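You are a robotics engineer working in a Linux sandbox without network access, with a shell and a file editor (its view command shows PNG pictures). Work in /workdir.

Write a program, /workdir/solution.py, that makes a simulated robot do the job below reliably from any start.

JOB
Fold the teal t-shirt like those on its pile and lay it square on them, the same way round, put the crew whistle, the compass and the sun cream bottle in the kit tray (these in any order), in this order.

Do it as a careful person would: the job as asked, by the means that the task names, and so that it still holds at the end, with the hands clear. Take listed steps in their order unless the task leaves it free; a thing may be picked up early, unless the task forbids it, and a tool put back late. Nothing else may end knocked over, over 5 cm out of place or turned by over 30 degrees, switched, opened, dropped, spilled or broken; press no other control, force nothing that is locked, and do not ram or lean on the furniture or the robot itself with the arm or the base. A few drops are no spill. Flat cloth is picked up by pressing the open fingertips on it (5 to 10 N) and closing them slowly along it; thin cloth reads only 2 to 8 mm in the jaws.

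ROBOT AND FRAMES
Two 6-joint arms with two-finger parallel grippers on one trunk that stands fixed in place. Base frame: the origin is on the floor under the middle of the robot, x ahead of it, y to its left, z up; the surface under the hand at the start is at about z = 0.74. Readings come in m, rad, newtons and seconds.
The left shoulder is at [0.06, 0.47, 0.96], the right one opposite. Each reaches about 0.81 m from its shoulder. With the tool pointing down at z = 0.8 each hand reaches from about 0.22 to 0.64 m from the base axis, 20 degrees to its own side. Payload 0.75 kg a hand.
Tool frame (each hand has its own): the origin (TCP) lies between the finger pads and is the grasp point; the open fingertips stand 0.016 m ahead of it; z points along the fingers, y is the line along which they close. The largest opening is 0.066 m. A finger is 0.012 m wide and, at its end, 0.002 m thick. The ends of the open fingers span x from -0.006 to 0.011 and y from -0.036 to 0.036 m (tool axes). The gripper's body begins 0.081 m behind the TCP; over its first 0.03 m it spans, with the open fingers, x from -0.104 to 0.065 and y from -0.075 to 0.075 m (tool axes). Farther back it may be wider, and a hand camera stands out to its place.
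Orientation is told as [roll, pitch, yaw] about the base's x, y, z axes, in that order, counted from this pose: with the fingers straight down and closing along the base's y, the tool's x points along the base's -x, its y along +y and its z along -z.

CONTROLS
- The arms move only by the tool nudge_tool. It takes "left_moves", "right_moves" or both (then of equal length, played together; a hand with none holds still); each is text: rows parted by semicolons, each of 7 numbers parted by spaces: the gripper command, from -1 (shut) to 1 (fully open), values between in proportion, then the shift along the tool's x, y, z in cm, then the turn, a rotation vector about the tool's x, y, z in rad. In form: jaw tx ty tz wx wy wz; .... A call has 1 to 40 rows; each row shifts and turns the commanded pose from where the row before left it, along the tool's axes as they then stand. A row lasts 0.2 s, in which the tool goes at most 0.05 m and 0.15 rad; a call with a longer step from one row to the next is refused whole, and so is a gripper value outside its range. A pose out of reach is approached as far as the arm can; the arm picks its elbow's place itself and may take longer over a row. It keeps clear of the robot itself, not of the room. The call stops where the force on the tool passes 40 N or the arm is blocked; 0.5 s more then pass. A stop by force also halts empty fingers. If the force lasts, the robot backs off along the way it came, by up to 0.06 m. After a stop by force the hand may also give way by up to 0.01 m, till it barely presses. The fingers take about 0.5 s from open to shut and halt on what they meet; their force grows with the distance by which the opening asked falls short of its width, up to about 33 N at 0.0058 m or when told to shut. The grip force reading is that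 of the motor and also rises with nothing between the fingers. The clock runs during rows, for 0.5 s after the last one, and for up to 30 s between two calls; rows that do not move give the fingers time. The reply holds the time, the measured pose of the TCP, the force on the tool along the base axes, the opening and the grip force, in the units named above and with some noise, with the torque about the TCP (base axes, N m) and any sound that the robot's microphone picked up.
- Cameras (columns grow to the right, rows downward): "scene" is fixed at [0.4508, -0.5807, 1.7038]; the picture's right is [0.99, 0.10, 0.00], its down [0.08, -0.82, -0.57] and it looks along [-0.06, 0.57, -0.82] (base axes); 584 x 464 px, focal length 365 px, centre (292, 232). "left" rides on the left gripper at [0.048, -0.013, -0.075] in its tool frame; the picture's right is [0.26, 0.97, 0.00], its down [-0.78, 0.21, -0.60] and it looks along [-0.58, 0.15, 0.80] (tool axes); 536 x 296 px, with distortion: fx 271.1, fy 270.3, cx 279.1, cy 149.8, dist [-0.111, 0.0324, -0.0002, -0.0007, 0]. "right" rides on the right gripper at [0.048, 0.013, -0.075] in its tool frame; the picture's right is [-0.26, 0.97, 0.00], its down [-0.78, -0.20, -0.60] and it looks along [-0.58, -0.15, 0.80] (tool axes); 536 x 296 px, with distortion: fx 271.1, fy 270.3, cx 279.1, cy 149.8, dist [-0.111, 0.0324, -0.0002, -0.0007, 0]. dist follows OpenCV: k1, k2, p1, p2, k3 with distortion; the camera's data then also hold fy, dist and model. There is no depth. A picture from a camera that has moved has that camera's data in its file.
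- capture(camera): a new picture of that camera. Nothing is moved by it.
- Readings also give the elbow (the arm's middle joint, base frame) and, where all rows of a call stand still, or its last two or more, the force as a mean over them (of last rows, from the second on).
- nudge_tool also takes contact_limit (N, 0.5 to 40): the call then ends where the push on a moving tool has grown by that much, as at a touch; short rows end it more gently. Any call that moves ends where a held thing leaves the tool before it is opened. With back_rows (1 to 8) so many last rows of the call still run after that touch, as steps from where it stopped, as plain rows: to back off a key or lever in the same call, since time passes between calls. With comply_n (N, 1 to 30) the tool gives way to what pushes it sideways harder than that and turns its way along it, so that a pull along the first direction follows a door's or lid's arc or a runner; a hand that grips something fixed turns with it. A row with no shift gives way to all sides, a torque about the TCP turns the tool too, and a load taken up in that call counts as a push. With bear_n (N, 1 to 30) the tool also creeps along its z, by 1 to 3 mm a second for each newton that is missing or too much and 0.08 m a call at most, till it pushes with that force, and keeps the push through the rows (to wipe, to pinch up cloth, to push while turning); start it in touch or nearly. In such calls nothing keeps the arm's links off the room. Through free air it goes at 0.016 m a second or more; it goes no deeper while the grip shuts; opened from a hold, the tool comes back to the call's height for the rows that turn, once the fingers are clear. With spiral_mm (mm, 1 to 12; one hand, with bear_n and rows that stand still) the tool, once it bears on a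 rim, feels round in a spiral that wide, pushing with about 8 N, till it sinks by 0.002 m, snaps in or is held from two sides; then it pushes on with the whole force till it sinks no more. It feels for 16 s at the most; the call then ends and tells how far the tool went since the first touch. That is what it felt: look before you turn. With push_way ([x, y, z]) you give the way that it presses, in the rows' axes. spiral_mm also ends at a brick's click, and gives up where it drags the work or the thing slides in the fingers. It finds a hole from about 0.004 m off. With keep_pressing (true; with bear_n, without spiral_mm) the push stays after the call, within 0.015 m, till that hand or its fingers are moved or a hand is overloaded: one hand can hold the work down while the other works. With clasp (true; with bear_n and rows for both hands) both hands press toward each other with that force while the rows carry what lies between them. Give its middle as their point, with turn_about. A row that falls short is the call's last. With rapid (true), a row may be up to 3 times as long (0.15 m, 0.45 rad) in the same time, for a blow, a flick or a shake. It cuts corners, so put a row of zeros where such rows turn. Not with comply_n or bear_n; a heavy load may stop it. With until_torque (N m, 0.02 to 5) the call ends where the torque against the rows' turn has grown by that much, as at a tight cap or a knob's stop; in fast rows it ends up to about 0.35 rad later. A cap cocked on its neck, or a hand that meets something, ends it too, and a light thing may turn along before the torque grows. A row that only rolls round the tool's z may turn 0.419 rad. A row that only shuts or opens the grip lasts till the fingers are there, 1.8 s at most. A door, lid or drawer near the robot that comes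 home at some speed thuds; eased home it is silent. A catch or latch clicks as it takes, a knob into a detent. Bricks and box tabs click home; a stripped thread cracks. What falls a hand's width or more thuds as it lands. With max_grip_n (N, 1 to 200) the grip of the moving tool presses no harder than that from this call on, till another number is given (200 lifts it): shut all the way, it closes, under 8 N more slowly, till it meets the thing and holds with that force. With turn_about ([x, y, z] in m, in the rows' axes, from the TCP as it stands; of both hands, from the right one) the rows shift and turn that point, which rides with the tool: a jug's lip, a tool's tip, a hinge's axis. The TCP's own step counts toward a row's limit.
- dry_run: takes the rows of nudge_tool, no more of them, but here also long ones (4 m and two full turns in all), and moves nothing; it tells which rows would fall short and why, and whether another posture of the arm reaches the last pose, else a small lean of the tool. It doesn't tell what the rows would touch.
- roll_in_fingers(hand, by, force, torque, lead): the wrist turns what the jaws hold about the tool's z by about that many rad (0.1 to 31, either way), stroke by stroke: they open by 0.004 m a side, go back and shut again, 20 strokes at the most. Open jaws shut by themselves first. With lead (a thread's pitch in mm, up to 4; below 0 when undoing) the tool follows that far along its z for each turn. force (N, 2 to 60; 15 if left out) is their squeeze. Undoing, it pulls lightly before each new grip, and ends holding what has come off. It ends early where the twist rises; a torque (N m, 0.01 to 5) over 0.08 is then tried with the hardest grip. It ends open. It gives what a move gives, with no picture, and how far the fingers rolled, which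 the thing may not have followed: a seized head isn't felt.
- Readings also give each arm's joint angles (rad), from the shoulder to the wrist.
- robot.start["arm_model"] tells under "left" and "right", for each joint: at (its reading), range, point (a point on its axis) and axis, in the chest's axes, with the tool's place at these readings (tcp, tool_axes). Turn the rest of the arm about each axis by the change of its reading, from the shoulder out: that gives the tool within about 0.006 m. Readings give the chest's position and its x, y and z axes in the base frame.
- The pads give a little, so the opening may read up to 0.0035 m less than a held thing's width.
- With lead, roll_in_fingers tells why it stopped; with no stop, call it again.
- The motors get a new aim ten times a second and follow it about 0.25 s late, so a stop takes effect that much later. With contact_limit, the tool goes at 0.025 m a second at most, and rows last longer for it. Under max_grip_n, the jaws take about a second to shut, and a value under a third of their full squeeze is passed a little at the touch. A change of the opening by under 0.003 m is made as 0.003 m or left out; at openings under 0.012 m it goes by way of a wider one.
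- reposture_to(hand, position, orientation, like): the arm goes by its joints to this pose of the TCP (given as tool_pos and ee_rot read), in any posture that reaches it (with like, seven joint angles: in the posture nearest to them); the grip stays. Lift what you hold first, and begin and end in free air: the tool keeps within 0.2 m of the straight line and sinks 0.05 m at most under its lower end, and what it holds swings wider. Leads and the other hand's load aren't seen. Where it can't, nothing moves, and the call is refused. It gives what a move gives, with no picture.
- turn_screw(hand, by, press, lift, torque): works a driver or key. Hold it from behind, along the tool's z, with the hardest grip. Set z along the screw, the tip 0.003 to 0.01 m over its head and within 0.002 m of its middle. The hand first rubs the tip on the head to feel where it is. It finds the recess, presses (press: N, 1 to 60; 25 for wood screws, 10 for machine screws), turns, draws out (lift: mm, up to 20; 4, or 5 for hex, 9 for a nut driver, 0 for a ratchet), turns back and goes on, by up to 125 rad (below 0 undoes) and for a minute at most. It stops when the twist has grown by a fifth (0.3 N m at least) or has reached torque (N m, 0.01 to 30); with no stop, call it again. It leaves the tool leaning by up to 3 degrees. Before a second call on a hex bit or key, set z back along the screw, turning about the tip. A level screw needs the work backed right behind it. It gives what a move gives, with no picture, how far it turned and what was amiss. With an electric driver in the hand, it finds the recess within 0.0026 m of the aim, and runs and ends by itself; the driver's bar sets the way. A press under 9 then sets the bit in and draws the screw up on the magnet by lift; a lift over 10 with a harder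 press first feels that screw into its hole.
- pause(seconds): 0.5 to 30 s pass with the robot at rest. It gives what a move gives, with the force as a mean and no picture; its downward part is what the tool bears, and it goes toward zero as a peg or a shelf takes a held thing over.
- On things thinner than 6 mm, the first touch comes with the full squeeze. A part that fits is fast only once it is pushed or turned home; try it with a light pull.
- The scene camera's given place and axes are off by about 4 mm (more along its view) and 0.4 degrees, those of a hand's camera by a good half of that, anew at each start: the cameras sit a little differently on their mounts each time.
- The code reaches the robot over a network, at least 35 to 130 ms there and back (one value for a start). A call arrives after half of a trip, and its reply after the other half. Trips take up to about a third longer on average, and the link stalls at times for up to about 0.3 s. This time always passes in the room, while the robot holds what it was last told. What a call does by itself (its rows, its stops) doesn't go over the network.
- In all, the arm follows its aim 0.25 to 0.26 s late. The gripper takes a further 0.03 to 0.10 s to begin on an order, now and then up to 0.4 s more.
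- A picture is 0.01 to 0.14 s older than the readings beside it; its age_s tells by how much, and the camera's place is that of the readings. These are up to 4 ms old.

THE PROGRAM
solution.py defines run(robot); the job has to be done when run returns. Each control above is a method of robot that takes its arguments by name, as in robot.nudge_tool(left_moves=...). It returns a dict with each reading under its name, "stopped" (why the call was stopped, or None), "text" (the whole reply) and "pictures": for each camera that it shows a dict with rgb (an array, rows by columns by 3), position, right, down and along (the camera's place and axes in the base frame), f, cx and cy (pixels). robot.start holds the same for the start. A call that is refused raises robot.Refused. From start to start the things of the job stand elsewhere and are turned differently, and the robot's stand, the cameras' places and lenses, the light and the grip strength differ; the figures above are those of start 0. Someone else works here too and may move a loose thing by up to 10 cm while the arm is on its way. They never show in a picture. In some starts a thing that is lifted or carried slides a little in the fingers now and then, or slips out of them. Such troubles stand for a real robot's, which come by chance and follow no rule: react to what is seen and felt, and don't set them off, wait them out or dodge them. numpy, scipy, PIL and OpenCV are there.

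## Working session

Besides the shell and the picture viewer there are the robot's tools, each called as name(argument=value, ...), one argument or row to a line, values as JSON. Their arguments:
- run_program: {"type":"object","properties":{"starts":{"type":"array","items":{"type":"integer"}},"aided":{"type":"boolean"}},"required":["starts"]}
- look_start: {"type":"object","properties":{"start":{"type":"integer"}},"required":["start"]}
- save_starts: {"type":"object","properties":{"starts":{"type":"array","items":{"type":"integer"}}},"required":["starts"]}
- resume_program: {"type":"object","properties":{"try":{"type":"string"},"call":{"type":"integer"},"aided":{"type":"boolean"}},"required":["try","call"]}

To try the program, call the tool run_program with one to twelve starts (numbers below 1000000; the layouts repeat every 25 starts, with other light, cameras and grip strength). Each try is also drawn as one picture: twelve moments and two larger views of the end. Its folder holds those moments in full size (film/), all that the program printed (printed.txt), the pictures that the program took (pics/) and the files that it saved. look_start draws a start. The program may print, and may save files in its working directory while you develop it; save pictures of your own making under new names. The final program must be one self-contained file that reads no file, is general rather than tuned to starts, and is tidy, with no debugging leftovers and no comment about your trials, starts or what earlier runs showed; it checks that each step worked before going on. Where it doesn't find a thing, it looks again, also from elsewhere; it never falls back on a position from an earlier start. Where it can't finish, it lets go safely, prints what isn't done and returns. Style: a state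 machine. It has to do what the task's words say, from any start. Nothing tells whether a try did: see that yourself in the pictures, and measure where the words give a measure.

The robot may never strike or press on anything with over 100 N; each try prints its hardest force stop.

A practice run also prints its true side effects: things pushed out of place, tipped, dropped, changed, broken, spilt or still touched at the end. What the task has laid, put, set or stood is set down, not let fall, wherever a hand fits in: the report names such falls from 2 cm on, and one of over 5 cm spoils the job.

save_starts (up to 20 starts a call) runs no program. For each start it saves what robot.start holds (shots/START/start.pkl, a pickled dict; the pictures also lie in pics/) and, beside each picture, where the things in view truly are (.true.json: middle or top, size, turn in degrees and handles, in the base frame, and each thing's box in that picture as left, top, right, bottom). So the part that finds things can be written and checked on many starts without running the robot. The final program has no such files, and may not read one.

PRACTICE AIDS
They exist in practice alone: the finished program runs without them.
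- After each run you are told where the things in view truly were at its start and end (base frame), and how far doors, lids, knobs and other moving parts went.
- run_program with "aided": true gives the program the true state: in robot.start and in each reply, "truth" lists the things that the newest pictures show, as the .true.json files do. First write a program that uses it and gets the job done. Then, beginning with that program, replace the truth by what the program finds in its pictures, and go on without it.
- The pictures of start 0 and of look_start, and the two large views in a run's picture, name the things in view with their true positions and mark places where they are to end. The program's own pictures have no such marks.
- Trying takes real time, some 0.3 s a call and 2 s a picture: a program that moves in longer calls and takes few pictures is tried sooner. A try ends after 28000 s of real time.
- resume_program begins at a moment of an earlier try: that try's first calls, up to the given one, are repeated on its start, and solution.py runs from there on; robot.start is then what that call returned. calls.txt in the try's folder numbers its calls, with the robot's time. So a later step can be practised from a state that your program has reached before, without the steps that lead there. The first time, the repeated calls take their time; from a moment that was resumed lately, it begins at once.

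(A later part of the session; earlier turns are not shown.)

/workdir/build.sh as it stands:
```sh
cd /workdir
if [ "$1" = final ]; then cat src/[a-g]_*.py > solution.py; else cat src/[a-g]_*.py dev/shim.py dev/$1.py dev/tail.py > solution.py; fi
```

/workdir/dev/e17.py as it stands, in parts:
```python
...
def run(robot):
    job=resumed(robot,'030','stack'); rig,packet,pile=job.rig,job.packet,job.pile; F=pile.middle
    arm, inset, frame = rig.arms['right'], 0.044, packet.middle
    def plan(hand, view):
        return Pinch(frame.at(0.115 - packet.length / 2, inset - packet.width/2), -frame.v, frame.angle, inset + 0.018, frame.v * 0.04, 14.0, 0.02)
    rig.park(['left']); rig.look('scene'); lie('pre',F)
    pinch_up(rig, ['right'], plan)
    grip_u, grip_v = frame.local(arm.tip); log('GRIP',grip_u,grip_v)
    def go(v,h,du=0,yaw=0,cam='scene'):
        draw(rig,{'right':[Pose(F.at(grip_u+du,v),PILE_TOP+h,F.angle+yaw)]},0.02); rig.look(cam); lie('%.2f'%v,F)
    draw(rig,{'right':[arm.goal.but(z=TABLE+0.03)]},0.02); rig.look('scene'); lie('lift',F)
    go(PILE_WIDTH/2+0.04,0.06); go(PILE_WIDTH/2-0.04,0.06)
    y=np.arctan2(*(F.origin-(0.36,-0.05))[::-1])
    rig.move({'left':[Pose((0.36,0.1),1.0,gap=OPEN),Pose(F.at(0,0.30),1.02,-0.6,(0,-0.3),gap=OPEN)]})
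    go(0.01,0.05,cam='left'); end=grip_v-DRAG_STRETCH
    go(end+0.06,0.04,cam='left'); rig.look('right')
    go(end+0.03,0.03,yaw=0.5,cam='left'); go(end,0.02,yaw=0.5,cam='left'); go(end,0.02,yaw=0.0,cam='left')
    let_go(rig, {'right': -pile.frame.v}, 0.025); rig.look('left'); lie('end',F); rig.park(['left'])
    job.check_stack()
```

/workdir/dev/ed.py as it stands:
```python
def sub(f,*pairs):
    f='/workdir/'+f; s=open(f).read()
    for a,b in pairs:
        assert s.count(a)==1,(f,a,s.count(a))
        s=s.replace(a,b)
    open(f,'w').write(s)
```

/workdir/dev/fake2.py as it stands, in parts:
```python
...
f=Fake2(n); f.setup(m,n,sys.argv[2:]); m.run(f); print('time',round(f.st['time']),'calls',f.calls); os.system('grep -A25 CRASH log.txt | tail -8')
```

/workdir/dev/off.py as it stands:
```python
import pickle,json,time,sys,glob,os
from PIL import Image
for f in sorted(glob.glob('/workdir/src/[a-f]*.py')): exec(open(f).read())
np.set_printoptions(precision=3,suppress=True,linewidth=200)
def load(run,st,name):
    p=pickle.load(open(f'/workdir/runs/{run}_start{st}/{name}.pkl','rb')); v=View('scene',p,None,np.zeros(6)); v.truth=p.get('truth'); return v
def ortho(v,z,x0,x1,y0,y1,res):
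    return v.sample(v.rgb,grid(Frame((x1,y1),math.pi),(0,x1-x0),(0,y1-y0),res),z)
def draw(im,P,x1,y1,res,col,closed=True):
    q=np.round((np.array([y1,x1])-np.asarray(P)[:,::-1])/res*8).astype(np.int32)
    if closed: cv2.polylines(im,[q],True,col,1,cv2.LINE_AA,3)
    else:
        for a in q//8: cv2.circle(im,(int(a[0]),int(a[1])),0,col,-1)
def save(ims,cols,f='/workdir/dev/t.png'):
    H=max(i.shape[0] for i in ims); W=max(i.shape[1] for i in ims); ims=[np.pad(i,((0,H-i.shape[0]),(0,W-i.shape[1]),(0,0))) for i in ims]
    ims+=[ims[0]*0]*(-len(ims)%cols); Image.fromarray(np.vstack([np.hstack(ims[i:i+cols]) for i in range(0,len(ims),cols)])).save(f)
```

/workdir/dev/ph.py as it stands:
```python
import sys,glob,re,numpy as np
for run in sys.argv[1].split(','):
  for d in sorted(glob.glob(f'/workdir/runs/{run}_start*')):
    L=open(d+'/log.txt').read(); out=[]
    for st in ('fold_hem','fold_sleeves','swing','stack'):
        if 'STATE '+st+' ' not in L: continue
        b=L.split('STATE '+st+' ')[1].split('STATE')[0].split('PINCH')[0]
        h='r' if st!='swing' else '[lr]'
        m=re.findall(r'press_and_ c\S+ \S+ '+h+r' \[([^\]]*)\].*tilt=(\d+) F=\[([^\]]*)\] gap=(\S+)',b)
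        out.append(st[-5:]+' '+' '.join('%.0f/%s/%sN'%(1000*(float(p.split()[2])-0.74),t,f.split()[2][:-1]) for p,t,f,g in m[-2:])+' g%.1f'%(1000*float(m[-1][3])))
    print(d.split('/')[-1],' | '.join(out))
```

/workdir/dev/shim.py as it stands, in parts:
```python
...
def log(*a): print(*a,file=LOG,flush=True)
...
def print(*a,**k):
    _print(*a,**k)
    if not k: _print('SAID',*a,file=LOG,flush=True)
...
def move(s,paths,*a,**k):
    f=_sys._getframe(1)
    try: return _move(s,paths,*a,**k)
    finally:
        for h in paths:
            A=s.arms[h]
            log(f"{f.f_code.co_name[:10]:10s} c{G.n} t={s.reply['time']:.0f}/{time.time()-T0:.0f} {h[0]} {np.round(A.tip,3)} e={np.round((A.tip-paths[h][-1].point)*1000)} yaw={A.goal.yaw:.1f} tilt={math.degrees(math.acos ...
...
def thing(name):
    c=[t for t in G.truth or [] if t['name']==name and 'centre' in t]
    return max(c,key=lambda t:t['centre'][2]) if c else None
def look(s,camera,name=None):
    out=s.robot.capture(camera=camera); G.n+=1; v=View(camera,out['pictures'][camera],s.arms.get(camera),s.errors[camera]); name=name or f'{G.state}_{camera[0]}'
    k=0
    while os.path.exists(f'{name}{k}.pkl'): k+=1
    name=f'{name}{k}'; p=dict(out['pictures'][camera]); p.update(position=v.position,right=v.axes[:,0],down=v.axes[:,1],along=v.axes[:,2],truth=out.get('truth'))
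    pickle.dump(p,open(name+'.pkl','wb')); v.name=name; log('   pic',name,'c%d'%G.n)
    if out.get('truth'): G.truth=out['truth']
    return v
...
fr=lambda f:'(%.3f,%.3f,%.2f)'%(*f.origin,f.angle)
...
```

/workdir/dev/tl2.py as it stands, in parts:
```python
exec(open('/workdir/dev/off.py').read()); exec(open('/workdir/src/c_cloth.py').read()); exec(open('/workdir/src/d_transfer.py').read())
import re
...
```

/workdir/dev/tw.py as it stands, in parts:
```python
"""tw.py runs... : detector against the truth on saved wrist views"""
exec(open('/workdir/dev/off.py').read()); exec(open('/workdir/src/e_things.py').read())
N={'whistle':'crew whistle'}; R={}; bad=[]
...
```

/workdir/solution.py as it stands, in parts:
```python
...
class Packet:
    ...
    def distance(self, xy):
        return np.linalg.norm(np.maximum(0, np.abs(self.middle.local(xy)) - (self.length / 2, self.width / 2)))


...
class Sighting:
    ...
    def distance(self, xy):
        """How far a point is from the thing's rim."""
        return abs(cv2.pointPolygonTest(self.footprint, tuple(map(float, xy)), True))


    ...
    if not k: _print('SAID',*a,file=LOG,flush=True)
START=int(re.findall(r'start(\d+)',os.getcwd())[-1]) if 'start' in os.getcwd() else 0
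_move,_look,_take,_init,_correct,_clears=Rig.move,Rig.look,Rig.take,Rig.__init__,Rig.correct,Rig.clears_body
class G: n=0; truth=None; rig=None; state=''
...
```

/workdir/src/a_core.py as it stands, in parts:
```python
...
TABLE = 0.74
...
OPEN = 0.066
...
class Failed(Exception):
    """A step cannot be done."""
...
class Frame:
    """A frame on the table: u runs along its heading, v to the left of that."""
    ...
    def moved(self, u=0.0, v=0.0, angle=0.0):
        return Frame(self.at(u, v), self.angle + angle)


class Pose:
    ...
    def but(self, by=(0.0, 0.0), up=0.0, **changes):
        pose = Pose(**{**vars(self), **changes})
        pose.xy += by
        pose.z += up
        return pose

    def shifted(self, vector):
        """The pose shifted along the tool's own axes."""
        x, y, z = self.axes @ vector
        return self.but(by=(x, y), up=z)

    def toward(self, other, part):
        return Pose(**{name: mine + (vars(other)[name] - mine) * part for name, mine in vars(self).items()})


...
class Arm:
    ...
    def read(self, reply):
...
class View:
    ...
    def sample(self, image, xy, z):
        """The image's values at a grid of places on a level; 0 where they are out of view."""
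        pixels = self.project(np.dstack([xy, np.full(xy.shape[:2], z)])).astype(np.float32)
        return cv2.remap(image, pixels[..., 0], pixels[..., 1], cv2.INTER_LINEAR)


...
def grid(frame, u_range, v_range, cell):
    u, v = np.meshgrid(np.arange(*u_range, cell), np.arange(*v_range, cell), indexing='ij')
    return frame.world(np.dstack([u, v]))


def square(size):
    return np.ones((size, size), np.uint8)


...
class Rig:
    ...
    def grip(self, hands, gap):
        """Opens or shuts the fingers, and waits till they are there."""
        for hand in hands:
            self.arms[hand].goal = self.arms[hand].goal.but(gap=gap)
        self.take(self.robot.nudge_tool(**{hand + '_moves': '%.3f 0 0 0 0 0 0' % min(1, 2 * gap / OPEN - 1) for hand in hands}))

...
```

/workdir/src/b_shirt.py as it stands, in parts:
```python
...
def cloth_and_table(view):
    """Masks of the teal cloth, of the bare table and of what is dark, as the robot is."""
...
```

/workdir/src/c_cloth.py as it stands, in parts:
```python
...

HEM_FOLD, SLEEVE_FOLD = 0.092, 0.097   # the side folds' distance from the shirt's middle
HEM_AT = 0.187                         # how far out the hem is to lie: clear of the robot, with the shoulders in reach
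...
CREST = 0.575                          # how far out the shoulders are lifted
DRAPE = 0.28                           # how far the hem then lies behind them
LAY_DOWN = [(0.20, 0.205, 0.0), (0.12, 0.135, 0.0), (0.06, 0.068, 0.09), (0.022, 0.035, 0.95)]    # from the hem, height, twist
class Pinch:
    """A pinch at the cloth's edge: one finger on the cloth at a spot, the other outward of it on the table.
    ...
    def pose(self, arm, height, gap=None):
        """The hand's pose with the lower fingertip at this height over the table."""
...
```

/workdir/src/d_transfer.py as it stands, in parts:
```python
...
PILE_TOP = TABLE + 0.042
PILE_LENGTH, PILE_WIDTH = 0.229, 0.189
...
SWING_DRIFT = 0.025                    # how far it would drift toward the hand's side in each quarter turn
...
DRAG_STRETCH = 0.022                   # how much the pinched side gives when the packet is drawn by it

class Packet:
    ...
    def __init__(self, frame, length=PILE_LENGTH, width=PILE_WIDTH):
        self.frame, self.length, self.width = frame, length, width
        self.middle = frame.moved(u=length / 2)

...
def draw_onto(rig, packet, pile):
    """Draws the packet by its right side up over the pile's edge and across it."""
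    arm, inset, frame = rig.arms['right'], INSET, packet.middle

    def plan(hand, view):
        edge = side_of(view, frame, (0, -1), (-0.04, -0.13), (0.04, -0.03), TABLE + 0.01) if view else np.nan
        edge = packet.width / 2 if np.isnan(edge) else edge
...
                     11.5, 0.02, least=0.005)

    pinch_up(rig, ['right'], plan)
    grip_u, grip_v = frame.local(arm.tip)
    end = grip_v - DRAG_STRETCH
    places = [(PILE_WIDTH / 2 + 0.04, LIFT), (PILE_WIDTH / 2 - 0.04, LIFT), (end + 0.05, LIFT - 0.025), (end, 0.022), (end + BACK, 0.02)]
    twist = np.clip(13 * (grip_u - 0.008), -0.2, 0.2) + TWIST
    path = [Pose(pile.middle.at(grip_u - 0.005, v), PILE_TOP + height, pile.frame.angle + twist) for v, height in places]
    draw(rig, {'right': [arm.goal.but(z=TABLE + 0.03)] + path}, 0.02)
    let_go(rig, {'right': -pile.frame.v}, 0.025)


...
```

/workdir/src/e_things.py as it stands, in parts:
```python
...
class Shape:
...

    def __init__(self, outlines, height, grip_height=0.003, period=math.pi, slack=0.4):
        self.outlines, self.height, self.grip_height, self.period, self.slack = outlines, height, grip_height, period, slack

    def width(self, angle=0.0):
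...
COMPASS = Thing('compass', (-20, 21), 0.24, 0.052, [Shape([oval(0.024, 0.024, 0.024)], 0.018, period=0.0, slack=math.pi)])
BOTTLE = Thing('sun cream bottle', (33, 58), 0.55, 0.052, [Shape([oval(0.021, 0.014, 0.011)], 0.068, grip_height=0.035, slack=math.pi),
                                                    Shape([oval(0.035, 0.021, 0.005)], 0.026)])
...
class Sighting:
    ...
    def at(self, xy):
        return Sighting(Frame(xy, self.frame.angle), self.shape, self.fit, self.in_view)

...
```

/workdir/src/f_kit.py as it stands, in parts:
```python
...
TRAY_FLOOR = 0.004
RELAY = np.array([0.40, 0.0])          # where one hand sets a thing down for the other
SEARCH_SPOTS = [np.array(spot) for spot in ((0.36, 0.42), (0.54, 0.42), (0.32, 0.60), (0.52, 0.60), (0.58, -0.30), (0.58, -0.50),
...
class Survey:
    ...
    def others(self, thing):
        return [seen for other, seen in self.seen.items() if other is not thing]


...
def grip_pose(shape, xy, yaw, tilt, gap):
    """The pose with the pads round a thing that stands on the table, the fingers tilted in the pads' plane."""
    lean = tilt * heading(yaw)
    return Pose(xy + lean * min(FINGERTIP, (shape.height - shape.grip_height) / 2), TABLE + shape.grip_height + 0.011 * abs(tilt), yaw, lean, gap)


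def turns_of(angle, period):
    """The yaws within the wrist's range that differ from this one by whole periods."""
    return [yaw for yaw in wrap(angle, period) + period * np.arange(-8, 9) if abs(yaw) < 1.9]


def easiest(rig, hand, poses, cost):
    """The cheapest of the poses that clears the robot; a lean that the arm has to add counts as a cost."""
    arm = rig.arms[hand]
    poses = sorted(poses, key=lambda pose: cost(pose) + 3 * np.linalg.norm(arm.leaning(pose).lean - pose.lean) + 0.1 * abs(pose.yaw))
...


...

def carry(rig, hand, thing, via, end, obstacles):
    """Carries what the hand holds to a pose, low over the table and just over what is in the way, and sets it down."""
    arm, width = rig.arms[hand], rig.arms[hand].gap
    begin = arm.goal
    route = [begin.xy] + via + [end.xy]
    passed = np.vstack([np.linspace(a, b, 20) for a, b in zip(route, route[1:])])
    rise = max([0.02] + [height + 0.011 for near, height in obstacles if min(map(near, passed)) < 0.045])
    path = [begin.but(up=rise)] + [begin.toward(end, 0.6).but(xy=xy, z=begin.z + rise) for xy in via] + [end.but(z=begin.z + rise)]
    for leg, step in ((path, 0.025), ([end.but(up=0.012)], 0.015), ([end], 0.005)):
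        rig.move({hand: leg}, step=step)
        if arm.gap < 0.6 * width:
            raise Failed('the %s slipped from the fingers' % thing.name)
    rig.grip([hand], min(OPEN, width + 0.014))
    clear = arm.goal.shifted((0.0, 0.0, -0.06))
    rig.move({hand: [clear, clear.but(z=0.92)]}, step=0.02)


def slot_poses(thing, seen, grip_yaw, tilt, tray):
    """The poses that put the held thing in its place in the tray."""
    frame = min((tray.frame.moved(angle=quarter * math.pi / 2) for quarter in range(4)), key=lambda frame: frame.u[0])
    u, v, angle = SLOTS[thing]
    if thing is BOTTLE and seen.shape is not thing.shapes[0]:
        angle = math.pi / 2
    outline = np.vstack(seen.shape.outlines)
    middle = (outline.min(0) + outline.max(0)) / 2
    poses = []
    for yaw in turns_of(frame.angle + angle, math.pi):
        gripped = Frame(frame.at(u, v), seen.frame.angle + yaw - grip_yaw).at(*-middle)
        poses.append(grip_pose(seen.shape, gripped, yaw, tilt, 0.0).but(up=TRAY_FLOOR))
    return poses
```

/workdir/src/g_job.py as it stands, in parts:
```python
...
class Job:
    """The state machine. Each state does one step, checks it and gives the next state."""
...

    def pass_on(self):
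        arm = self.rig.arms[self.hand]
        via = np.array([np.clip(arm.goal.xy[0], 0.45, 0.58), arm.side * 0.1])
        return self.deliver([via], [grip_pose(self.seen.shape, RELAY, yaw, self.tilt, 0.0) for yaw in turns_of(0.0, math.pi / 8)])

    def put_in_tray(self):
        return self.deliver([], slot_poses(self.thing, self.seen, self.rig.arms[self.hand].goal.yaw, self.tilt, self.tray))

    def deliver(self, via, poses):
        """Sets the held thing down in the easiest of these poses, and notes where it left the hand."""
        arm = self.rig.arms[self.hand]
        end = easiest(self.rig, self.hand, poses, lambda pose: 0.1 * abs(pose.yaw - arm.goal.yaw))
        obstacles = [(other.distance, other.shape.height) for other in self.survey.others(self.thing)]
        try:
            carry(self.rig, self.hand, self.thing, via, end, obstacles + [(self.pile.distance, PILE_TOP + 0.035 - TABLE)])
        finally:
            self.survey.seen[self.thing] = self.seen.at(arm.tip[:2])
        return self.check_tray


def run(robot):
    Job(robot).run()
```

```bash
cd /workdir; bash build.sh final; cp solution.py dev/final_v1.py; python dev/q.py 038; python dev/ph.py 038 | sed 's/ d_hem.*| stack/ stack/'; grep -h STACK runs/038*/log.txt | cut -c22-70 | tr '\n' ' '; N=258 python dev/show.py 038 400,405,406,407,408,409,411,412,414,421,423,424 4 check_stack_r0:p:0.15:0.79
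```

```text
400 l pile+0.23 hem_v -10 -9 -7 hem_u 180 | pre 42 359 +0.15 | top+0.04 neck 104 3 hem 71 -6 C -96 -93 99 -87 84 87 -104 84 z0.824 slab -1 0
405 l pile-0.16 hem_v -9 -7 -6 hem_u 182 | pre -39 356 +0.10 | top+0.08 neck 94 8 hem 69 -1 C -95 -94 97 -75 86 86 -116 78 z0.822 slab 0 0
406 l pile-0.12 hem_v +13 +8 +16 hem_u 180 | pre -38 373 -0.05 | top-0.03 neck 94 -9 hem 72 8 C -86 -94 90 -98 73 101 -112 88 z0.833 slab 0 0
407 l pile+0.12 hem_v -15 -12 -10 hem_u 172 | pre 46 357 +0.10 | top-0.02 neck 108 -4 hem 61 -14 C -102 -97 90 -107 104 85 -106 96 z0.824 slab 0 0
408 l pile-0.17 hem_v -2 -0 +6 hem_u 186 | pre -118 404 +0.04 | top-0.12 neck 104 -6 hem 76 4 C -108 -69 78 -99 92 92 -96 107 z0.819 slab 0 0
409 l pile-0.17 hem_v -6 -4 -4 hem_u 186 | pre -37 373 +0.01 | top-0.06 neck 96 -2 hem 78 -5 C -104 -80 81 -92 88 91 -99 100 z0.823 slab 0 0
411 l pile-0.03 hem_v -3 -2 -1 hem_u 180 | pre -47 381 +0.07 | top-0.01 neck 101 1 hem 70 -1 C -98 -89 89 -87 89 83 -107 94 z0.829 slab 0 0
412 l pile+0.02 hem_v -2 +1 +1 hem_u 179 | pre 28 363 -0.06 | top-0.01 neck 101 0 hem 64 2 C -105 -87 84 -99 95 89 -102 93 z0.826 slab 1 -3
414 l pile-0.03 hem_v -7 -6 -10 hem_u 180 | pre -20 354 +0.10 | top+0.06 neck 95 7 hem 70 -5 C -97 -98 92 -82 75 99 -117 87 z0.830 slab 0 -7
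421 l pile-0.05 hem_v -8 -9 -9 hem_u 180 | pre 51 370 +0.03 | top+0.02 neck 104 7 hem 78 -2 C -92 -91 102 -85 89 91 -104 98 z0.824 slab 0 -1
423 l pile+0.00 hem_v +2 +3 +2 hem_u 171 | pre 28 358 +0.03 | top-0.07 neck 107 0 hem 64 5 C -105 -76 84 -101 103 75 -95 107 z0.825 slab 0 -1
424 l pile-0.14 hem_v -3 -2 +3 hem_u 185 | pre -66 379 +0.04 | top-0.10 neck 107 -16 hem 79 -11 C -100 -91 86 -114 93 88 -96 102 z0.826 slab 0 0
mean [  -4.   -3.   -2.   -2.  101.   -1.  -99.  -88.   89.  -94.   89.   89. -105.   94.  825.]
std  [ 7.  6.  7.  6.  5.  7.  6.  9.  7. 11.  9.  6.  7.  9.  4.]
038_start400 stack 8/8/17N 10/9/14N g8.2
038_start405 stack 6/8/14N 7/9/13N g6.7
038_start406 stack 4/8/12N 5/9/9N g7.6
038_start407 stack 3/7/17N 4/9/11N g7.1
038_start408 stack 9/8/20N 10/10/13N g6.2
038_start409 stack 5/8/19N 7/9/13N g7.4
038_start411 stack 4/8/11N 6/9/8N g6.6
038_start412 stack 4/7/14N 6/8/11N g7.2
038_start414 stack 6/8/14N 8/9/12N g7.7
038_start421 stack 4/8/10N 7/9/11N g7.4
038_start423 stack 5/8/14N 7/9/12N g6.7
038_start424 stack 3/7/12N 5/9/11N g7.6
(np.float64(0.01283823753471415), np.float64(0.01 (np.float64(0.007634628170700819), np.float64(0.0 (np.float64(0.016848614779349652), np.float64(2.2 (np.float64(0.01869616002704723), np.float64(2.22 (np.float64(0.01739647443096469), np.float64(-0.0 (np.float64(0.010162012488173139), np.float64(2.2 (np.float64(0.006658597389593332), np.float64(0.0 (np.float64(0.015706648585569388), np.float64(2.2 (np.float64(0.019496558686333307), np.float64(0.1 (np.float64(0.013059944734561652), np.float64(0.0 (np.float64(0.015770318033063363), np.float64(2.2 (np.float64(0.026383729418345006), np.float64(-0. 
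```

View /workdir/dev/t.png

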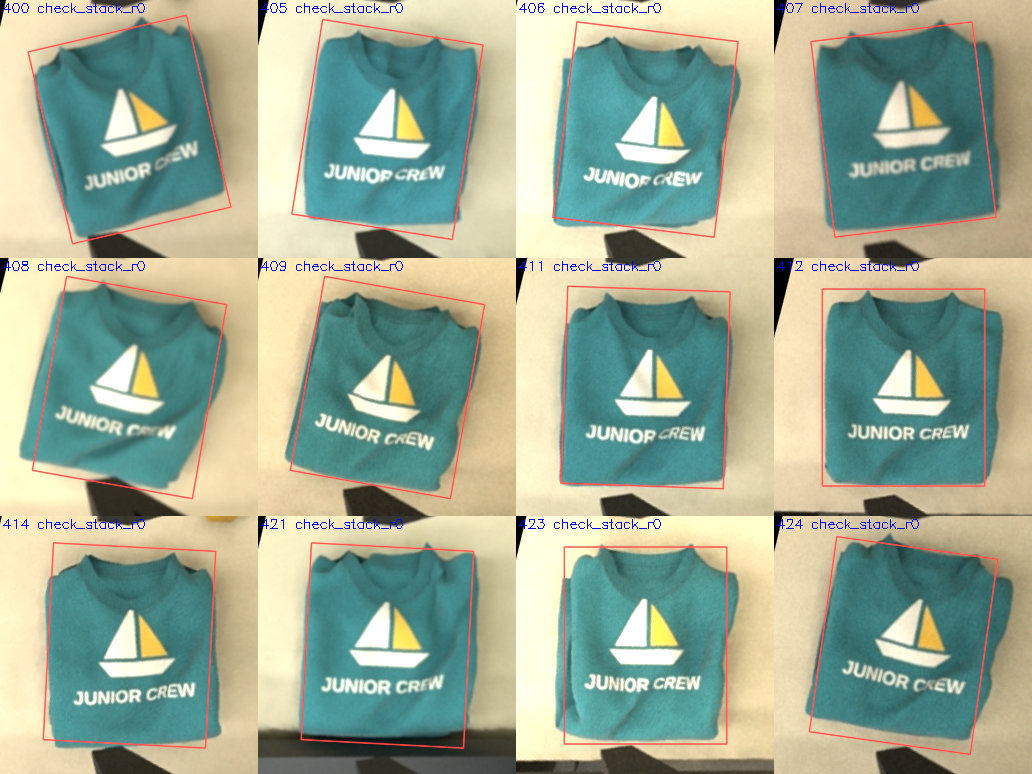

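```bash
cd /workdir; python - <<'E'
exec(open('/workdir/dev/off.py').read())
for st in (424,411):
    v=load('038',st,'check_stack_r0')
    for t in v.truth:
        if 'shirt' in t['name']: print(t)
E
```

```text
{'name': 'teal t-shirt', 'centre': [0.37, -0.324, 0.794], 'corners': [[0.445, -0.444, 0.788], [0.48, -0.245, 0.783], [0.295, -0.205, 0.799], [0.264, -0.395, 0.785]], 'top_z': 0.826, 'own_corners': [[0.459, -0.307, 0.791], [0.446, -0.374, 0.792], [0.411, -0.312, 0.786], [0.391, -0.368, 0.796]], 'lies_open': 0.29, 'neck': [0.48, -0.35, 0.783]}
{'name': 'folded teal t-shirt', 'centre': [0.376, -0.319, 0.771], 'size': [0.189, 0.229, 0.021], 'yaw': -98.0, 'tilt': 0, 'foot_top_z': [0.761, 0.782]}
{'name': 'folded teal t-shirt', 'centre': [0.374, -0.321, 0.75], 'size': [0.189, 0.229, 0.021], 'yaw': -101.0, 'tilt': 0, 'foot_top_z': [0.738, 0.762]}
{'name': 'teal t-shirt', 'centre': [0.376, -0.318, 0.795], 'corners': [[0.286, -0.406, 0.797], [0.473, -0.41, 0.786], [0.479, -0.24, 0.798], [0.283, -0.222, 0.799]], 'top_z': 0.829, 'own_corners': [[0.459, -0.292, 0.791], [0.454, -0.354, 0.789], [0.415, -0.304, 0.788], [0.399, -0.355, 0.795]], 'lies_open': 0.27, 'neck': [0.488, -0.323, 0.783]}
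{'name': 'folded teal t-shirt', 'centre': [0.387, -0.32, 0.771], 'size': [0.189, 0.229, 0.021], 'yaw': -92.0, 'tilt': 0, 'foot_top_z': [0.761, 0.782]}
{'name': 'folded teal t-shirt', 'centre': [0.385, -0.319, 0.75], 'size': [0.189, 0.229, 0.021], 'yaw': -95.0, 'tilt': 0, 'foot_top_z': [0.738, 0.762]}
```

```bash
cd /workdir; cat > dev/sz.py <<'E'
exec(open('/workdir/dev/off.py').read())
import re
def blob(v,F,z):
    g=grid(F,(-0.17,0.17),(-0.17,0.17),0.001); m=v.sample(cloth_and_table(v)[0].astype(np.float32),g,z)>0.5
    c=max(cv2.findContours(m.astype(np.uint8),0,1)[0],key=cv2.contourArea); m=cv2.fillPoly(np.zeros(m.shape,np.uint8),[c],1)
    (_,_),(a,b),ang=cv2.minAreaRect(c); P=np.argwhere(m); 
    core=cv2.morphologyEx(m,cv2.MORPH_OPEN,square(41)); out=cv2.distanceTransform(1-core,2,3)[m>0].max()
    return max(a,b),min(a,b),m.sum()/a/b,out
R=[]
for run in sys.argv[1].split(','):
  for d in sorted(glob.glob(f'/workdir/runs/{run}_start*')):
    st=d.split('start')[-1]; L=open(d+'/log.txt').read()
    if 'STATE check_stack' not in L: continue
    S=pickle.load(open(d+'/stack_state.pk','rb')); fr=lambda v:Frame(v[0]['origin'],v[0]['angle']).moved(u=v[1]/2)
    pics=re.findall(r'pic (\w+)',L.split('STATE stack')[0].split('STATE check_packet')[-1])
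    r=blob(load(run,st,pics[0]),fr(S['packet']),0.752)+blob(load(run,st,'check_stack_r0'),fr(S['pile']),0.79)+blob(load(run,st,pics[-1]),fr(S['pile']),0.776); R.append(r)
    print(st,'pre %.0f %.0f %.2f %.0f | post %.0f %.0f %.2f %.0f | pile %.0f %.0f %.2f %.0f'%r)
print(np.mean(R,0).round(2),np.std(R,0).round(2))
E
python dev/sz.py 038; python dev/sz.py 032 | tail -1
```

```text
400 pre 223 188 0.90 11 | post 220 203 0.88 11 | pile 215 179 0.92 10
405 pre 217 184 0.92 10 | post 221 193 0.90 10 | pile 216 179 0.92 9
406 pre 219 191 0.86 14 | post 221 205 0.86 9 | pile 216 178 0.93 8
407 pre 231 194 0.90 12 | post 229 205 0.91 10 | pile 215 177 0.93 9
408 pre 224 197 0.88 11 | post 216 207 0.89 8 | pile 215 176 0.92 9
409 pre 219 183 0.89 11 | post 216 192 0.90 9 | pile 215 177 0.93 9
411 pre 222 183 0.92 11 | post 220 196 0.90 9 | pile 216 178 0.92 9
412 pre 220 196 0.91 9 | post 221 204 0.91 11 | pile 215 177 0.92 10
414 pre 223 191 0.89 11 | post 222 195 0.92 11 | pile 217 178 0.93 9
421 pre 216 194 0.90 12 | post 226 201 0.90 11 | pile 221 180 0.93 10
423 pre 229 186 0.89 12 | post 228 204 0.86 10 | pile 215 178 0.92 9
424 pre 224 198 0.90 9 | post 223 206 0.90 10 | pile 215 178 0.92 9
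[222.29 190.47   0.9   11.06 221.74 200.88   0.89   9.63 215.83 177.77   0.92   8.75] [4.36 5.36 0.02 1.63 3.95 5.13 0.02 1.13 1.71 1.08 0.   0.53]
[215.09 183.18   0.91   9.23 222.87 195.28   0.89  10.43 214.87 177.51   0.93   8.75] [8.04 5.91 0.02 2.41 6.28 6.52 0.02 1.63 1.17 1.03 0.   0.66]
```

```bash
cd /workdir; python dev/gr.py 038,034 | grep -v "post mid -.. +[58]. "; python - <<'E'
import numpy as np
R=np.load('/workdir/dev/gr.npy'); R=R[np.abs(R[:,3])<0.3]
for name,cols in (('grip-cen',[0]),('grip',[1]),('both',[0,1]),('pre angle',[2]),('grip+pre',[1,2]),('gripv',[6])):
    A=np.c_[R[:,cols],np.ones(len(R))]; c=np.linalg.lstsq(A,R[:,3],rcond=None)[0]; print(name,c.round(3),(R[:,3]-A@c).std().round(3))
print(R.mean(0).round(4),R.std(0).round(4))
E
```

```text
400 L,W +229 +184 y 0.03 pre mid -14 -5 cen -16 -5 +0.02 grip +5 -46 | post mid -10 -4 cen -14 -7 +0.03
405 L,W +221 +181 y 0.07 pre mid -10 +2 cen -12 +0 +0.01 grip +2 -43 | post mid -10 +0 cen -16 -2 +0.07
406 L,W +215 +179 y 0.07 pre mid -4 -8 cen -3 -8 -0.03 grip +5 -40 | post mid -7 -6 cen -8 -8 +0.06
407 L,W +231 +195 y 0.05 pre mid -8 +0 cen -14 -1 +0.00 grip +1 -51 | post mid -3 -5 cen -8 -1 -0.03
408 L,W +222 +196 y 0.08 pre mid -15 +0 cen -14 -5 -0.01 grip +3 -47 | post mid -11 +6 cen -11 +2 -0.10
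409 L,W +222 +183 y 0.08 pre mid -10 -2 cen -10 -4 -0.03 grip +1 -41 | post mid -7 +1 cen -12 -4 -0.03
411 L,W +224 +185 y 0.07 pre mid -8 -2 cen -12 -2 +0.03 grip +1 -43 | post mid -3 +1 cen -8 +2 +0.01
412 L,W +226 +194 y 0.06 pre mid -12 +2 cen -16 +3 +0.01 grip +2 -50 | post mid -5 +2 cen -12 +5 +0.01
414 L,W +218 +192 y 0.07 pre mid -7 -3 cen -10 -4 +0.04 grip +6 -47 | post mid -11 -9 cen -15 -10 +0.10
421 L,W +217 +192 y 0.07 pre mid -8 +2 cen -9 +0 -0.02 grip +6 -47 | post mid -4 +2 cen -6 -1 +0.02
423 L,W +228 +187 y 0.06 pre mid -6 +0 cen -13 +0 +0.01 grip +2 -43 | post mid -3 +1 cen -8 +3 -0.12
424 L,W +228 +196 y 0.07 pre mid -15 +0 cen -15 -3 +0.00 grip +0 -49 | post mid -10 -4 cen -11 -5 -0.07
301 L,W +224 +187 y 0.06 pre mid +3 -8 cen -1 -7 -0.00 grip +1 -45 | post mid +1 -6 cen -4 -8 +0.02
302 L,W +224 +196 y 0.08 pre mid -13 -1 cen -16 +0 -0.01 grip -2 -48 | post mid -18 -1 cen -22 +0 +0.01
303 L,W +228 +188 y 0.06 pre mid -12 +2 cen -17 +3 +0.03 grip +2 -46 | post mid -4 -3 cen -11 +0 -0.03
304 L,W +229 +183 y 0.06 pre mid -13 +4 cen -16 +1 -0.00 grip +4 -45 | post mid -3 -1 cen -8 -3 -0.04
310 L,W +217 +181 y 0.03 pre mid -11 -1 cen -10 -1 +0.03 grip +9 -47 | post mid +2 +2 cen -3 -5 +0.07
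318 L,W +221 +187 y -0.04 pre mid -9 +3 cen -11 +1 -0.00 grip +4 -44 | post mid -5 +0 cen -11 +0 -0.03
320 L,W +224 +178 y -0.07 pre mid -14 +7 cen -15 +6 +0.02 grip +2 -36 | post mid -4 +6 cen -9 +10 +0.01
322 L,W +230 +186 y 0.05 pre mid -5 -1 cen -9 -3 +0.03 grip +3 -47 | post mid +3 -1 cen -5 +1 -0.03
grip-cen [-1.209  0.014] 0.054
grip [ 9.723 -0.031] 0.048
both [-3.327 11.518  0.012] 0.047
pre angle [ 0.7   -0.008] 0.052
grip+pre [ 9.005  0.483 -0.032] 0.048
gripv [1.937 0.084] 0.054
[ 0.0147  0.0029  0.0062 -0.0037 -0.0056 -0.0009 -0.0454] [0.0043 0.0025 0.0196 0.0542 0.005  0.0037 0.0035]
```

```bash
cd /workdir; python - <<'E'
import sys; sys.path.insert(0,'dev')
from ed import sub
sub('src/c_cloth.py',
 ("HEM_FOLD, SLEEVE_FOLD = 0.092, 0.097","HEM_FOLD, SLEEVE_FOLD = 0.091, 0.095"),
 ("DRAPE = 0.28                           # how far the hem then lies behind them","DRAPE = 0.288                          # how far the hem then lies behind them"))
sub('src/d_transfer.py',
 ("GRIP_U, BACK, LIFT, TWIST, LEAN, INSET = 0.107, 0.01, 0.075, 0.0, 0.13, 0.044\n",
  "SIDE_GRIP = 0.107                      # how far from the fold the packet's side is pinched\n"
  "BALANCE = 0.12                         # drawn from this far from the fold, it would follow without turning\n"),
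 ("rig.arms['right'], INSET, packet.middle","rig.arms['right'], 0.044, packet.middle"),
 ("""        return Pinch(frame.at(GRIP_U - packet.length / 2, inset - edge), -frame.v, frame.angle, min(OPEN, inset + 0.018), frame.v * LEAN,
                     11.5, 0.02, least=0.005)
""","""        return Pinch(packet.frame.at(SIDE_GRIP, inset - edge), -frame.v, frame.angle, inset + 0.018, frame.v * 0.13,
                     force=11.5, thickness=0.02, least=0.005)
"""),
 ("[(PILE_WIDTH / 2 + 0.04, LIFT), (PILE_WIDTH / 2 - 0.04, LIFT), (end + 0.05, LIFT - 0.025), (end, 0.022), (end + BACK, 0.02)]",
  "[(PILE_WIDTH / 2 + 0.04, 0.075), (PILE_WIDTH / 2 - 0.04, 0.075), (end + 0.05, 0.05), (end, 0.022), (end + 0.01, 0.02)]"),
 ("np.clip(13 * (grip_u - 0.008), -0.2, 0.2) + TWIST","np.clip(13 * (grip_u + packet.length / 2 - BALANCE), -0.2, 0.2)"))
sub('src/e_things.py',
 ("""    def __init__(self, outlines, height, grip_height=0.003, period=math.pi, slack=0.4):
        self.outlines, self.height, self.grip_height, self.period, self.slack = outlines, height, grip_height, period, slack
""","""    def __init__(self, outlines, height, cap=0.0, grip_height=0.003, period=math.pi, slack=0.4):
        self.outlines, self.height, self.top = outlines, height, height + cap
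        self.grip_height, self.period, self.slack = grip_height, period, slack
"""),
 ("0.068, grip_height=0.035","0.068, cap=0.018, grip_height=0.035"))
s=open('src/f_kit.py').read()
a=s.index("def carry("); b=s.index("def slot_poses(")
s=s[:a]+'''def move_held(rig, hand, path, step, **options):
    """Moves a hand that holds a thing. False if it was stopped and may be."""
    width = rig.arms[hand].gap
    arrived = rig.move({hand: path}, step=step, **options)
    if rig.arms[hand].gap < 0.6 * width:
        raise Failed('the thing slipped from the fingers')
    return arrived


def carry(rig, hand, via, end, obstacles):
    """Carries what the hand holds to just above a pose, low over the table and just over what is in the way."""
    begin = rig.arms[hand].goal
    route = [begin.xy] + via + [end.xy]
    passed = np.vstack([np.linspace(a, b, 20) for a, b in zip(route, route[1:])])
    z = end.z + max([0.02] + [height + 0.009 for near, height in obstacles if min(map(near, passed)) < 0.045])
    move_held(rig, hand, [begin.but(z=z)] + [begin.toward(end, 0.6).but(xy=xy, z=z) for xy in via] + [end.but(z=z)], 0.025)


def set_down(rig, hand, end):
    """Lowers what the hand holds to a pose and lets go. If it meets something on the way, lifts it again and gives False."""
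    arm, over = rig.arms[hand], rig.arms[hand].goal
    move_held(rig, hand, [end], 0.005, may_stop=True, contact_limit=11)
    if arm.tip[2] > end.z + 0.016:
        move_held(rig, hand, [over], 0.015)
        return False
    rig.grip([hand], min(OPEN, arm.gap + 0.014))
    clear = arm.goal.shifted((0.0, 0.0, -0.06))
    rig.move({hand: [clear, clear.but(z=0.92)]}, step=0.02)
    return True


def tray_in_place(view, tray):
    return True


'''+s[b:]
open('src/f_kit.py','w').write(s)
s=open('src/g_job.py').read()
a=s.index("    def pass_on("); b=s.index("def run(robot)")
s=s[:a]+'''    def pass_on(self):
        arm = self.rig.arms[self.hand]
        via = np.array([np.clip(arm.goal.xy[0], 0.45, 0.58), arm.side * 0.1])
        end = self.carry([via], [grip_pose(self.seen.shape, RELAY, yaw, self.tilt, 0.0) for yaw in turns_of(0.0, math.pi / 8)])
        if not any(set_down(self.rig, self.hand, end.but(by=(ahead, 0.0))) for ahead in (0.0, 0.09)):
            raise Failed('there is no room in the middle of the table')
        return self.check_tray

    def put_in_tray(self):
        end = self.carry([], slot_poses(self.thing, self.seen, self.rig.arms[self.hand].goal.yaw, self.tilt, self.tray))
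        if tray_in_place(self.rig.look(self.hand), self.tray) and set_down(self.rig, self.hand, end):
            return self.check_tray
        print('put_in_tray: the tray is not where it was, or the place in it is taken')
        return self.pass_on

    def carry(self, via, poses):
        """Carries the held thing to above the easiest of these poses and gives that. Notes where the thing has got to."""
        arm = self.rig.arms[self.hand]
        end = easiest(self.rig, self.hand, poses, lambda pose: 0.1 * abs(pose.yaw - arm.goal.yaw))
        obstacles = [(other.distance, other.shape.top) for other in self.survey.others(self.thing)]
        try:
            carry(self.rig, self.hand, via, end, obstacles + [(self.pile.distance, PILE_TOP + 0.035 - TABLE)])
        finally:
            self.survey.seen[self.thing] = self.seen.at(arm.tip[:2])
        return end


'''+s[b:]
open('src/g_job.py','w').write(s)
E
grep -n "def distance" -A3 src/e_things.py; sed -n 1,200p dev/fake2.py | head -90
```

```text
65:    def distance(self, xy):
66-        """How far a point is from the thing's rim."""
67-        return abs(cv2.pointPolygonTest(self.footprint, tuple(map(float, xy)), True))
68-
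"""fake2.py start [slip] [move]: stand-in with painted pictures"""
import sys; sys.path.insert(0,'/workdir/dev')
from fake import *
import cv2, math
class Fake2(Fake):
    def setup(s,m,n,opts):
        s.m=m; s.opts=opts; T={}
        for cam in ('left','right','scene'):
            for t in json.load(open(f'/workdir/shots/{n}/pics/000_{cam}.true.json'))['things']:
                if 'centre' in t and (t['name'] not in T or t['centre'][2]>=T[t['name']]['centre'][2]): T[t['name']]=t
        F=lambda k,d=0: m.Frame(T[k]['centre'][:2],math.radians(T[k]['yaw']+d))
        s.items={m.TRAY:F('kit tray',90),m.WHISTLE:F('crew whistle'),m.COMPASS:F('compass'),m.BOTTLE:F('sun cream bottle')}
        s.pile=F('folded teal t-shirt',90) if 'folded teal t-shirt' in T else m.Frame((0.35,-0.4),0.0)
        s.shirt=m.Frame(np.mean(T['teal t-shirt']['own_corners'][:2],0)[:2],0); s.cloth=s.shirt.world(m.OUTLINE); s.cz=0.743; s.held={}; s.mount={}
        for h in m.HANDS:
            p=s.start['pictures'][h]; P,R=s.pose(h); s.mount[h]=(R.T@(np.array(p['position'])-P),[R.T@np.array(p[k]) for k in ('right','down','along')])
    def pose(s,h): return np.array(s.st[h+'_tool_pos']),Rot.from_euler('xyz',s.st[h+'_ee_rot']).as_matrix()@R0
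    def nudge_tool(s,**kw):
        m=s.m; out=Fake.nudge_tool(s,**kw)
        for h in m.HANDS:
            if h+'_moves' not in kw: continue
            P,R=s.pose(h); yaw=-math.atan2(R[0,1],R[1,1]); shut=s.st[h+'_finger_gap']<0.005
            if h in s.held:
                t,l,a=s.held[h]; f=m.Frame(P[:2],yaw); s.items[t]=m.Frame(f.at(*l),yaw+a)
                if not shut: del s.held[h]; print('  set',t.name,np.round(s.items[m.TRAY].local(s.items[t].origin),3),'z',round(P[2]-0.756,3))
                elif 'slip' in s.opts and P[2]>0.79: s.opts.remove('slip'); del s.held[h]; s.st[h+'_finger_gap']=0.0; s.items[t]=s.items[t].moved(0.1,0.05); out=dict(s.st,stopped='slipped')
            elif shut and m.G.state=='pick_up':
                s.st[h+'_finger_gap']=0.0
                for t in m.KIT:
                    if np.linalg.norm(s.items[t].origin-P[:2])<0.015: s.held[h]=(t,m.Frame(P[:2],yaw).local(s.items[t].origin),s.items[t].angle-yaw)
            if h in s.held: s.st[h+'_finger_gap']=s.held[h][0].shapes[0].width()
            out[h+'_finger_gap']=s.st[h+'_finger_gap']
        st=m.G.state; y=s.shirt.origin[1]; R=m.rectangle(0,0.22,0.094)
        if st=='pick_up' and 'move' in s.opts: s.opts.remove('move'); s.items[m.COMPASS]=s.items[m.COMPASS].moved(0.06,0.05)
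        if st=='fold_hem': s.cloth=m.Frame((0.187,y),0).world(m.OUTLINE)
        if st=='check_sleeves': s.cloth=m.Frame((0.187,y),0).world(np.vstack([[(0,0.09)],m.SHOULDERS,[(0,-0.09)]]))
        if st=='fold_in_half': s.cloth=m.Frame((0.49,y),3.1).world(R); s.cz=0.752
        if st=='swing': s.cloth=m.Frame((0.25,y),s.pile.angle).world(R)
        if st=='stack': s.cloth=s.pile.moved(-0.11).world(R); s.cz=0.79
        return out
    def capture(s,camera):
        m=s.m; s.calls+=1; p=dict(s.start['pictures'][camera])
        if camera!='scene':
            P,R=s.pose(camera); p['position']=P+R@s.mount[camera][0]
            for k,a in zip(('right','down','along'),s.mount[camera][1]): p[k]=R@a
        v=m.View('scene',p,None,np.zeros(6)); H,W=v.rgb.shape[:2]; im=np.full((H,W,3),(200,180,145),np.uint8)
        rays=v.rays(np.dstack(np.meshgrid(np.arange(W),np.arange(H))))@v.axes.T
        for poly,z in ((s.pile.world(m.rectangle(-0.1145,0.105,0.0945)),0.775),(s.cloth,s.cz)):
            top=np.zeros((1200,1600),np.uint8); cv2.fillPoly(top,[np.round((poly+(0,0.8))[:,::-1]*1000).astype(np.int32)],1)
            q=((m.meet_level(v.position,rays,z)+(0,0.8))*1000).reshape(H,W,2).astype(np.float32); im[cv2.remap(top,q[...,1],q[...,0],0)>0]=(35,110,120)
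        for t,c in ((m.TRAY,(190,186,180)),(m.WHISTLE,(60,150,60)),(m.COMPASS,(170,50,40)),(m.BOTTLE,(200,150,30))):
            if (np.r_[s.items[t].origin,0.75]-v.position)@v.axes[:,2]>0.1: im[t.shapes[0].silhouette(v,s.items[t],np.zeros(2),(W,H))]=c
        p['rgb']=cv2.GaussianBlur(im,(0,0),0.7); return dict(text='',pictures={camera:p})
n=int(sys.argv[1]); d=f'/tmp/fake_start{n}'; os.system(f'rm -rf {d}'); os.makedirs(d); os.chdir(d)
sp=importlib.util.spec_from_file_location('sol','/workdir/solution.py'); m=importlib.util.module_from_spec(sp); sp.loader.exec_module(m)
f=Fake2(n); f.setup(m,n,sys.argv[2:]); m.run(f); print('time',round(f.st['time']),'calls',f.calls); os.system('grep -A25 CRASH log.txt | tail -8')
```

```bash
cd /workdir; python - <<'E'
import sys; sys.path.insert(0,'dev')
from ed import sub
sub('src/f_kit.py',
 ("""    move_held(rig, hand, [end], 0.005, may_stop=True, contact_limit=11)
""","""    for _ in range(2):                 # the joints' friction may pass for a first touch
        if move_held(rig, hand, [end], 0.005, may_stop=True, contact_limit=11) or arm.tip[2] < end.z + 0.006:
            break
"""),
 ("RELAY = np.array([0.40, 0.0])          # where one hand sets a thing down for the other",
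  "RELAYS = np.array([(0.40, 0.0), (0.47, -0.04), (0.34, 0.05)])      # where one hand sets a thing down for the other"))
sub('src/g_job.py',
 ("""        end = self.carry([via], [grip_pose(self.seen.shape, RELAY, yaw, self.tilt, 0.0) for yaw in turns_of(0.0, math.pi / 8)])
        if not any(set_down(self.rig, self.hand, end.but(by=(ahead, 0.0))) for ahead in (0.0, 0.09)):
            raise Failed('there is no room in the middle of the table')
""","""        relay = max(RELAYS, key=lambda spot: min([0.06] + [other.distance(spot) for other in self.survey.others(self.thing)]))
        end = self.carry([via], [grip_pose(self.seen.shape, relay, yaw, self.tilt, 0.0) for yaw in turns_of(0.0, math.pi / 8)])
        if not set_down(self.rig, self.hand, end):
            raise Failed('the %s met something on its way down' % self.thing.name)
"""))
E
cat > dev/full.py <<'E'
# faked drops, to exercise the recovery: (thing, which carry of it, where along the way, tilt of the hand)
FAULTS={500:('bottle',0,0.7,(0.7,0)),501:('bottle',0,0.85,(0,0.7)),502:('bottle',1,0.45,(0.6,0.3)),503:('bottle',1,0.95,(0.0,0.7)),504:('bottle',1,'rim',(0,0)),
        510:('compass',0,'rim',(0,0)),513:('compass',0,0.2,(0.9,0.0)),515:('whistle',0,'rim',(0,0)),516:('whistle',0,0.2,(0.0,0.9)),517:('whistle',0,0.1,(0.9,0.0)),
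        519:('tray',0,0,0)}
_jcarry=Job.carry; COUNT=Counter()
def jcarry(self,via,poses):
    key=self.thing.name.split()[-1]; n=COUNT[key]; COUNT[key]+=1; f=FAULTS.get(START); rig=self.rig; arm=rig.arms[self.hand]
    if f and f[0]=='tray' and sum(COUNT.values())==1:
        self.tray=self.tray.at(self.tray.frame.origin+(0.045,0.0)); poses=[p.but(by=(0.045,0)) for p in poses]; log('FAULT tray')
    if f and f[:2]==(key,n):
        end=min(poses,key=lambda p:abs(p.yaw-arm.goal.yaw)); route=[arm.goal.xy]+via+[end.xy]; P=np.vstack([np.linspace(a,b,100) for a,b in zip(route,route[1:])])
        p=min(P,key=self.tray.distance) if f[2]=='rim' else P[int(f[2]*len(P))]; up=0.04 if f[2]=='rim' or self.tray.distance(p)<0.07 else 0.025
        rig.move({self.hand:[arm.goal.but(up=up)]+[arm.goal.but(up=up,xy=v) for v in via]+[arm.goal.but(up=up,xy=p),arm.goal.but(up=up,xy=p,lean=f[3])]},step=0.025)
        rig.grip([self.hand],OPEN); rig.move({self.hand:[arm.goal.shifted((0,0,-0.09))]}); log('FAULT',key,p)
        self.survey.seen[self.thing]=self.seen.at(p); raise Failed('faked slip')
    end=_jcarry(self,via,poses)
    if G.state=='put_in_tray':
        rig.look('scene'); pickle.dump(vars(self.tray.frame),open('tray_%d.pk'%sum(os.path.exists('put_in_tray_s%d.pkl'%k) for k in range(1,20)),'wb'))
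    return end
Job.carry=jcarry
E
bash build.sh full; timeout 500 python dev/fake2.py 21 slip | tail -7;  python - <<'E'
import re
s=open('/workdir/solution.py').read().replace("START=int(","START=504 or int(")
open('/workdir/solution.py','w').write(s)
E
timeout 300 python dev/fake2.py 4 | tail -7; bash build.sh full
```

```text
pick_up: the fingers missed the compass
  set whistle [0.089 0.135] z 0.007
pick_up: the fingers missed the compass
  set whistle [0.089 0.135] z 0.007
Giving up at the step pick_up
Not done: the t-shirt is not folded square onto its pile; the compass is not in the kit tray; the whistle is not in the kit tray; the sun cream bottle is not in the kit tray
time 301 calls 225
  set whistle [ 0.019 -0.029] z -0.006
  set sun cream bottle [-0.101 -0.366] z 0.01
  set sun cream bottle [-0.044 -0.078] z 0.086
put_in_tray: faked slip
  set sun cream bottle [-0.037  0.005] z 0.029
Not done: the t-shirt is not folded square onto its pile
time 285 calls 179
```

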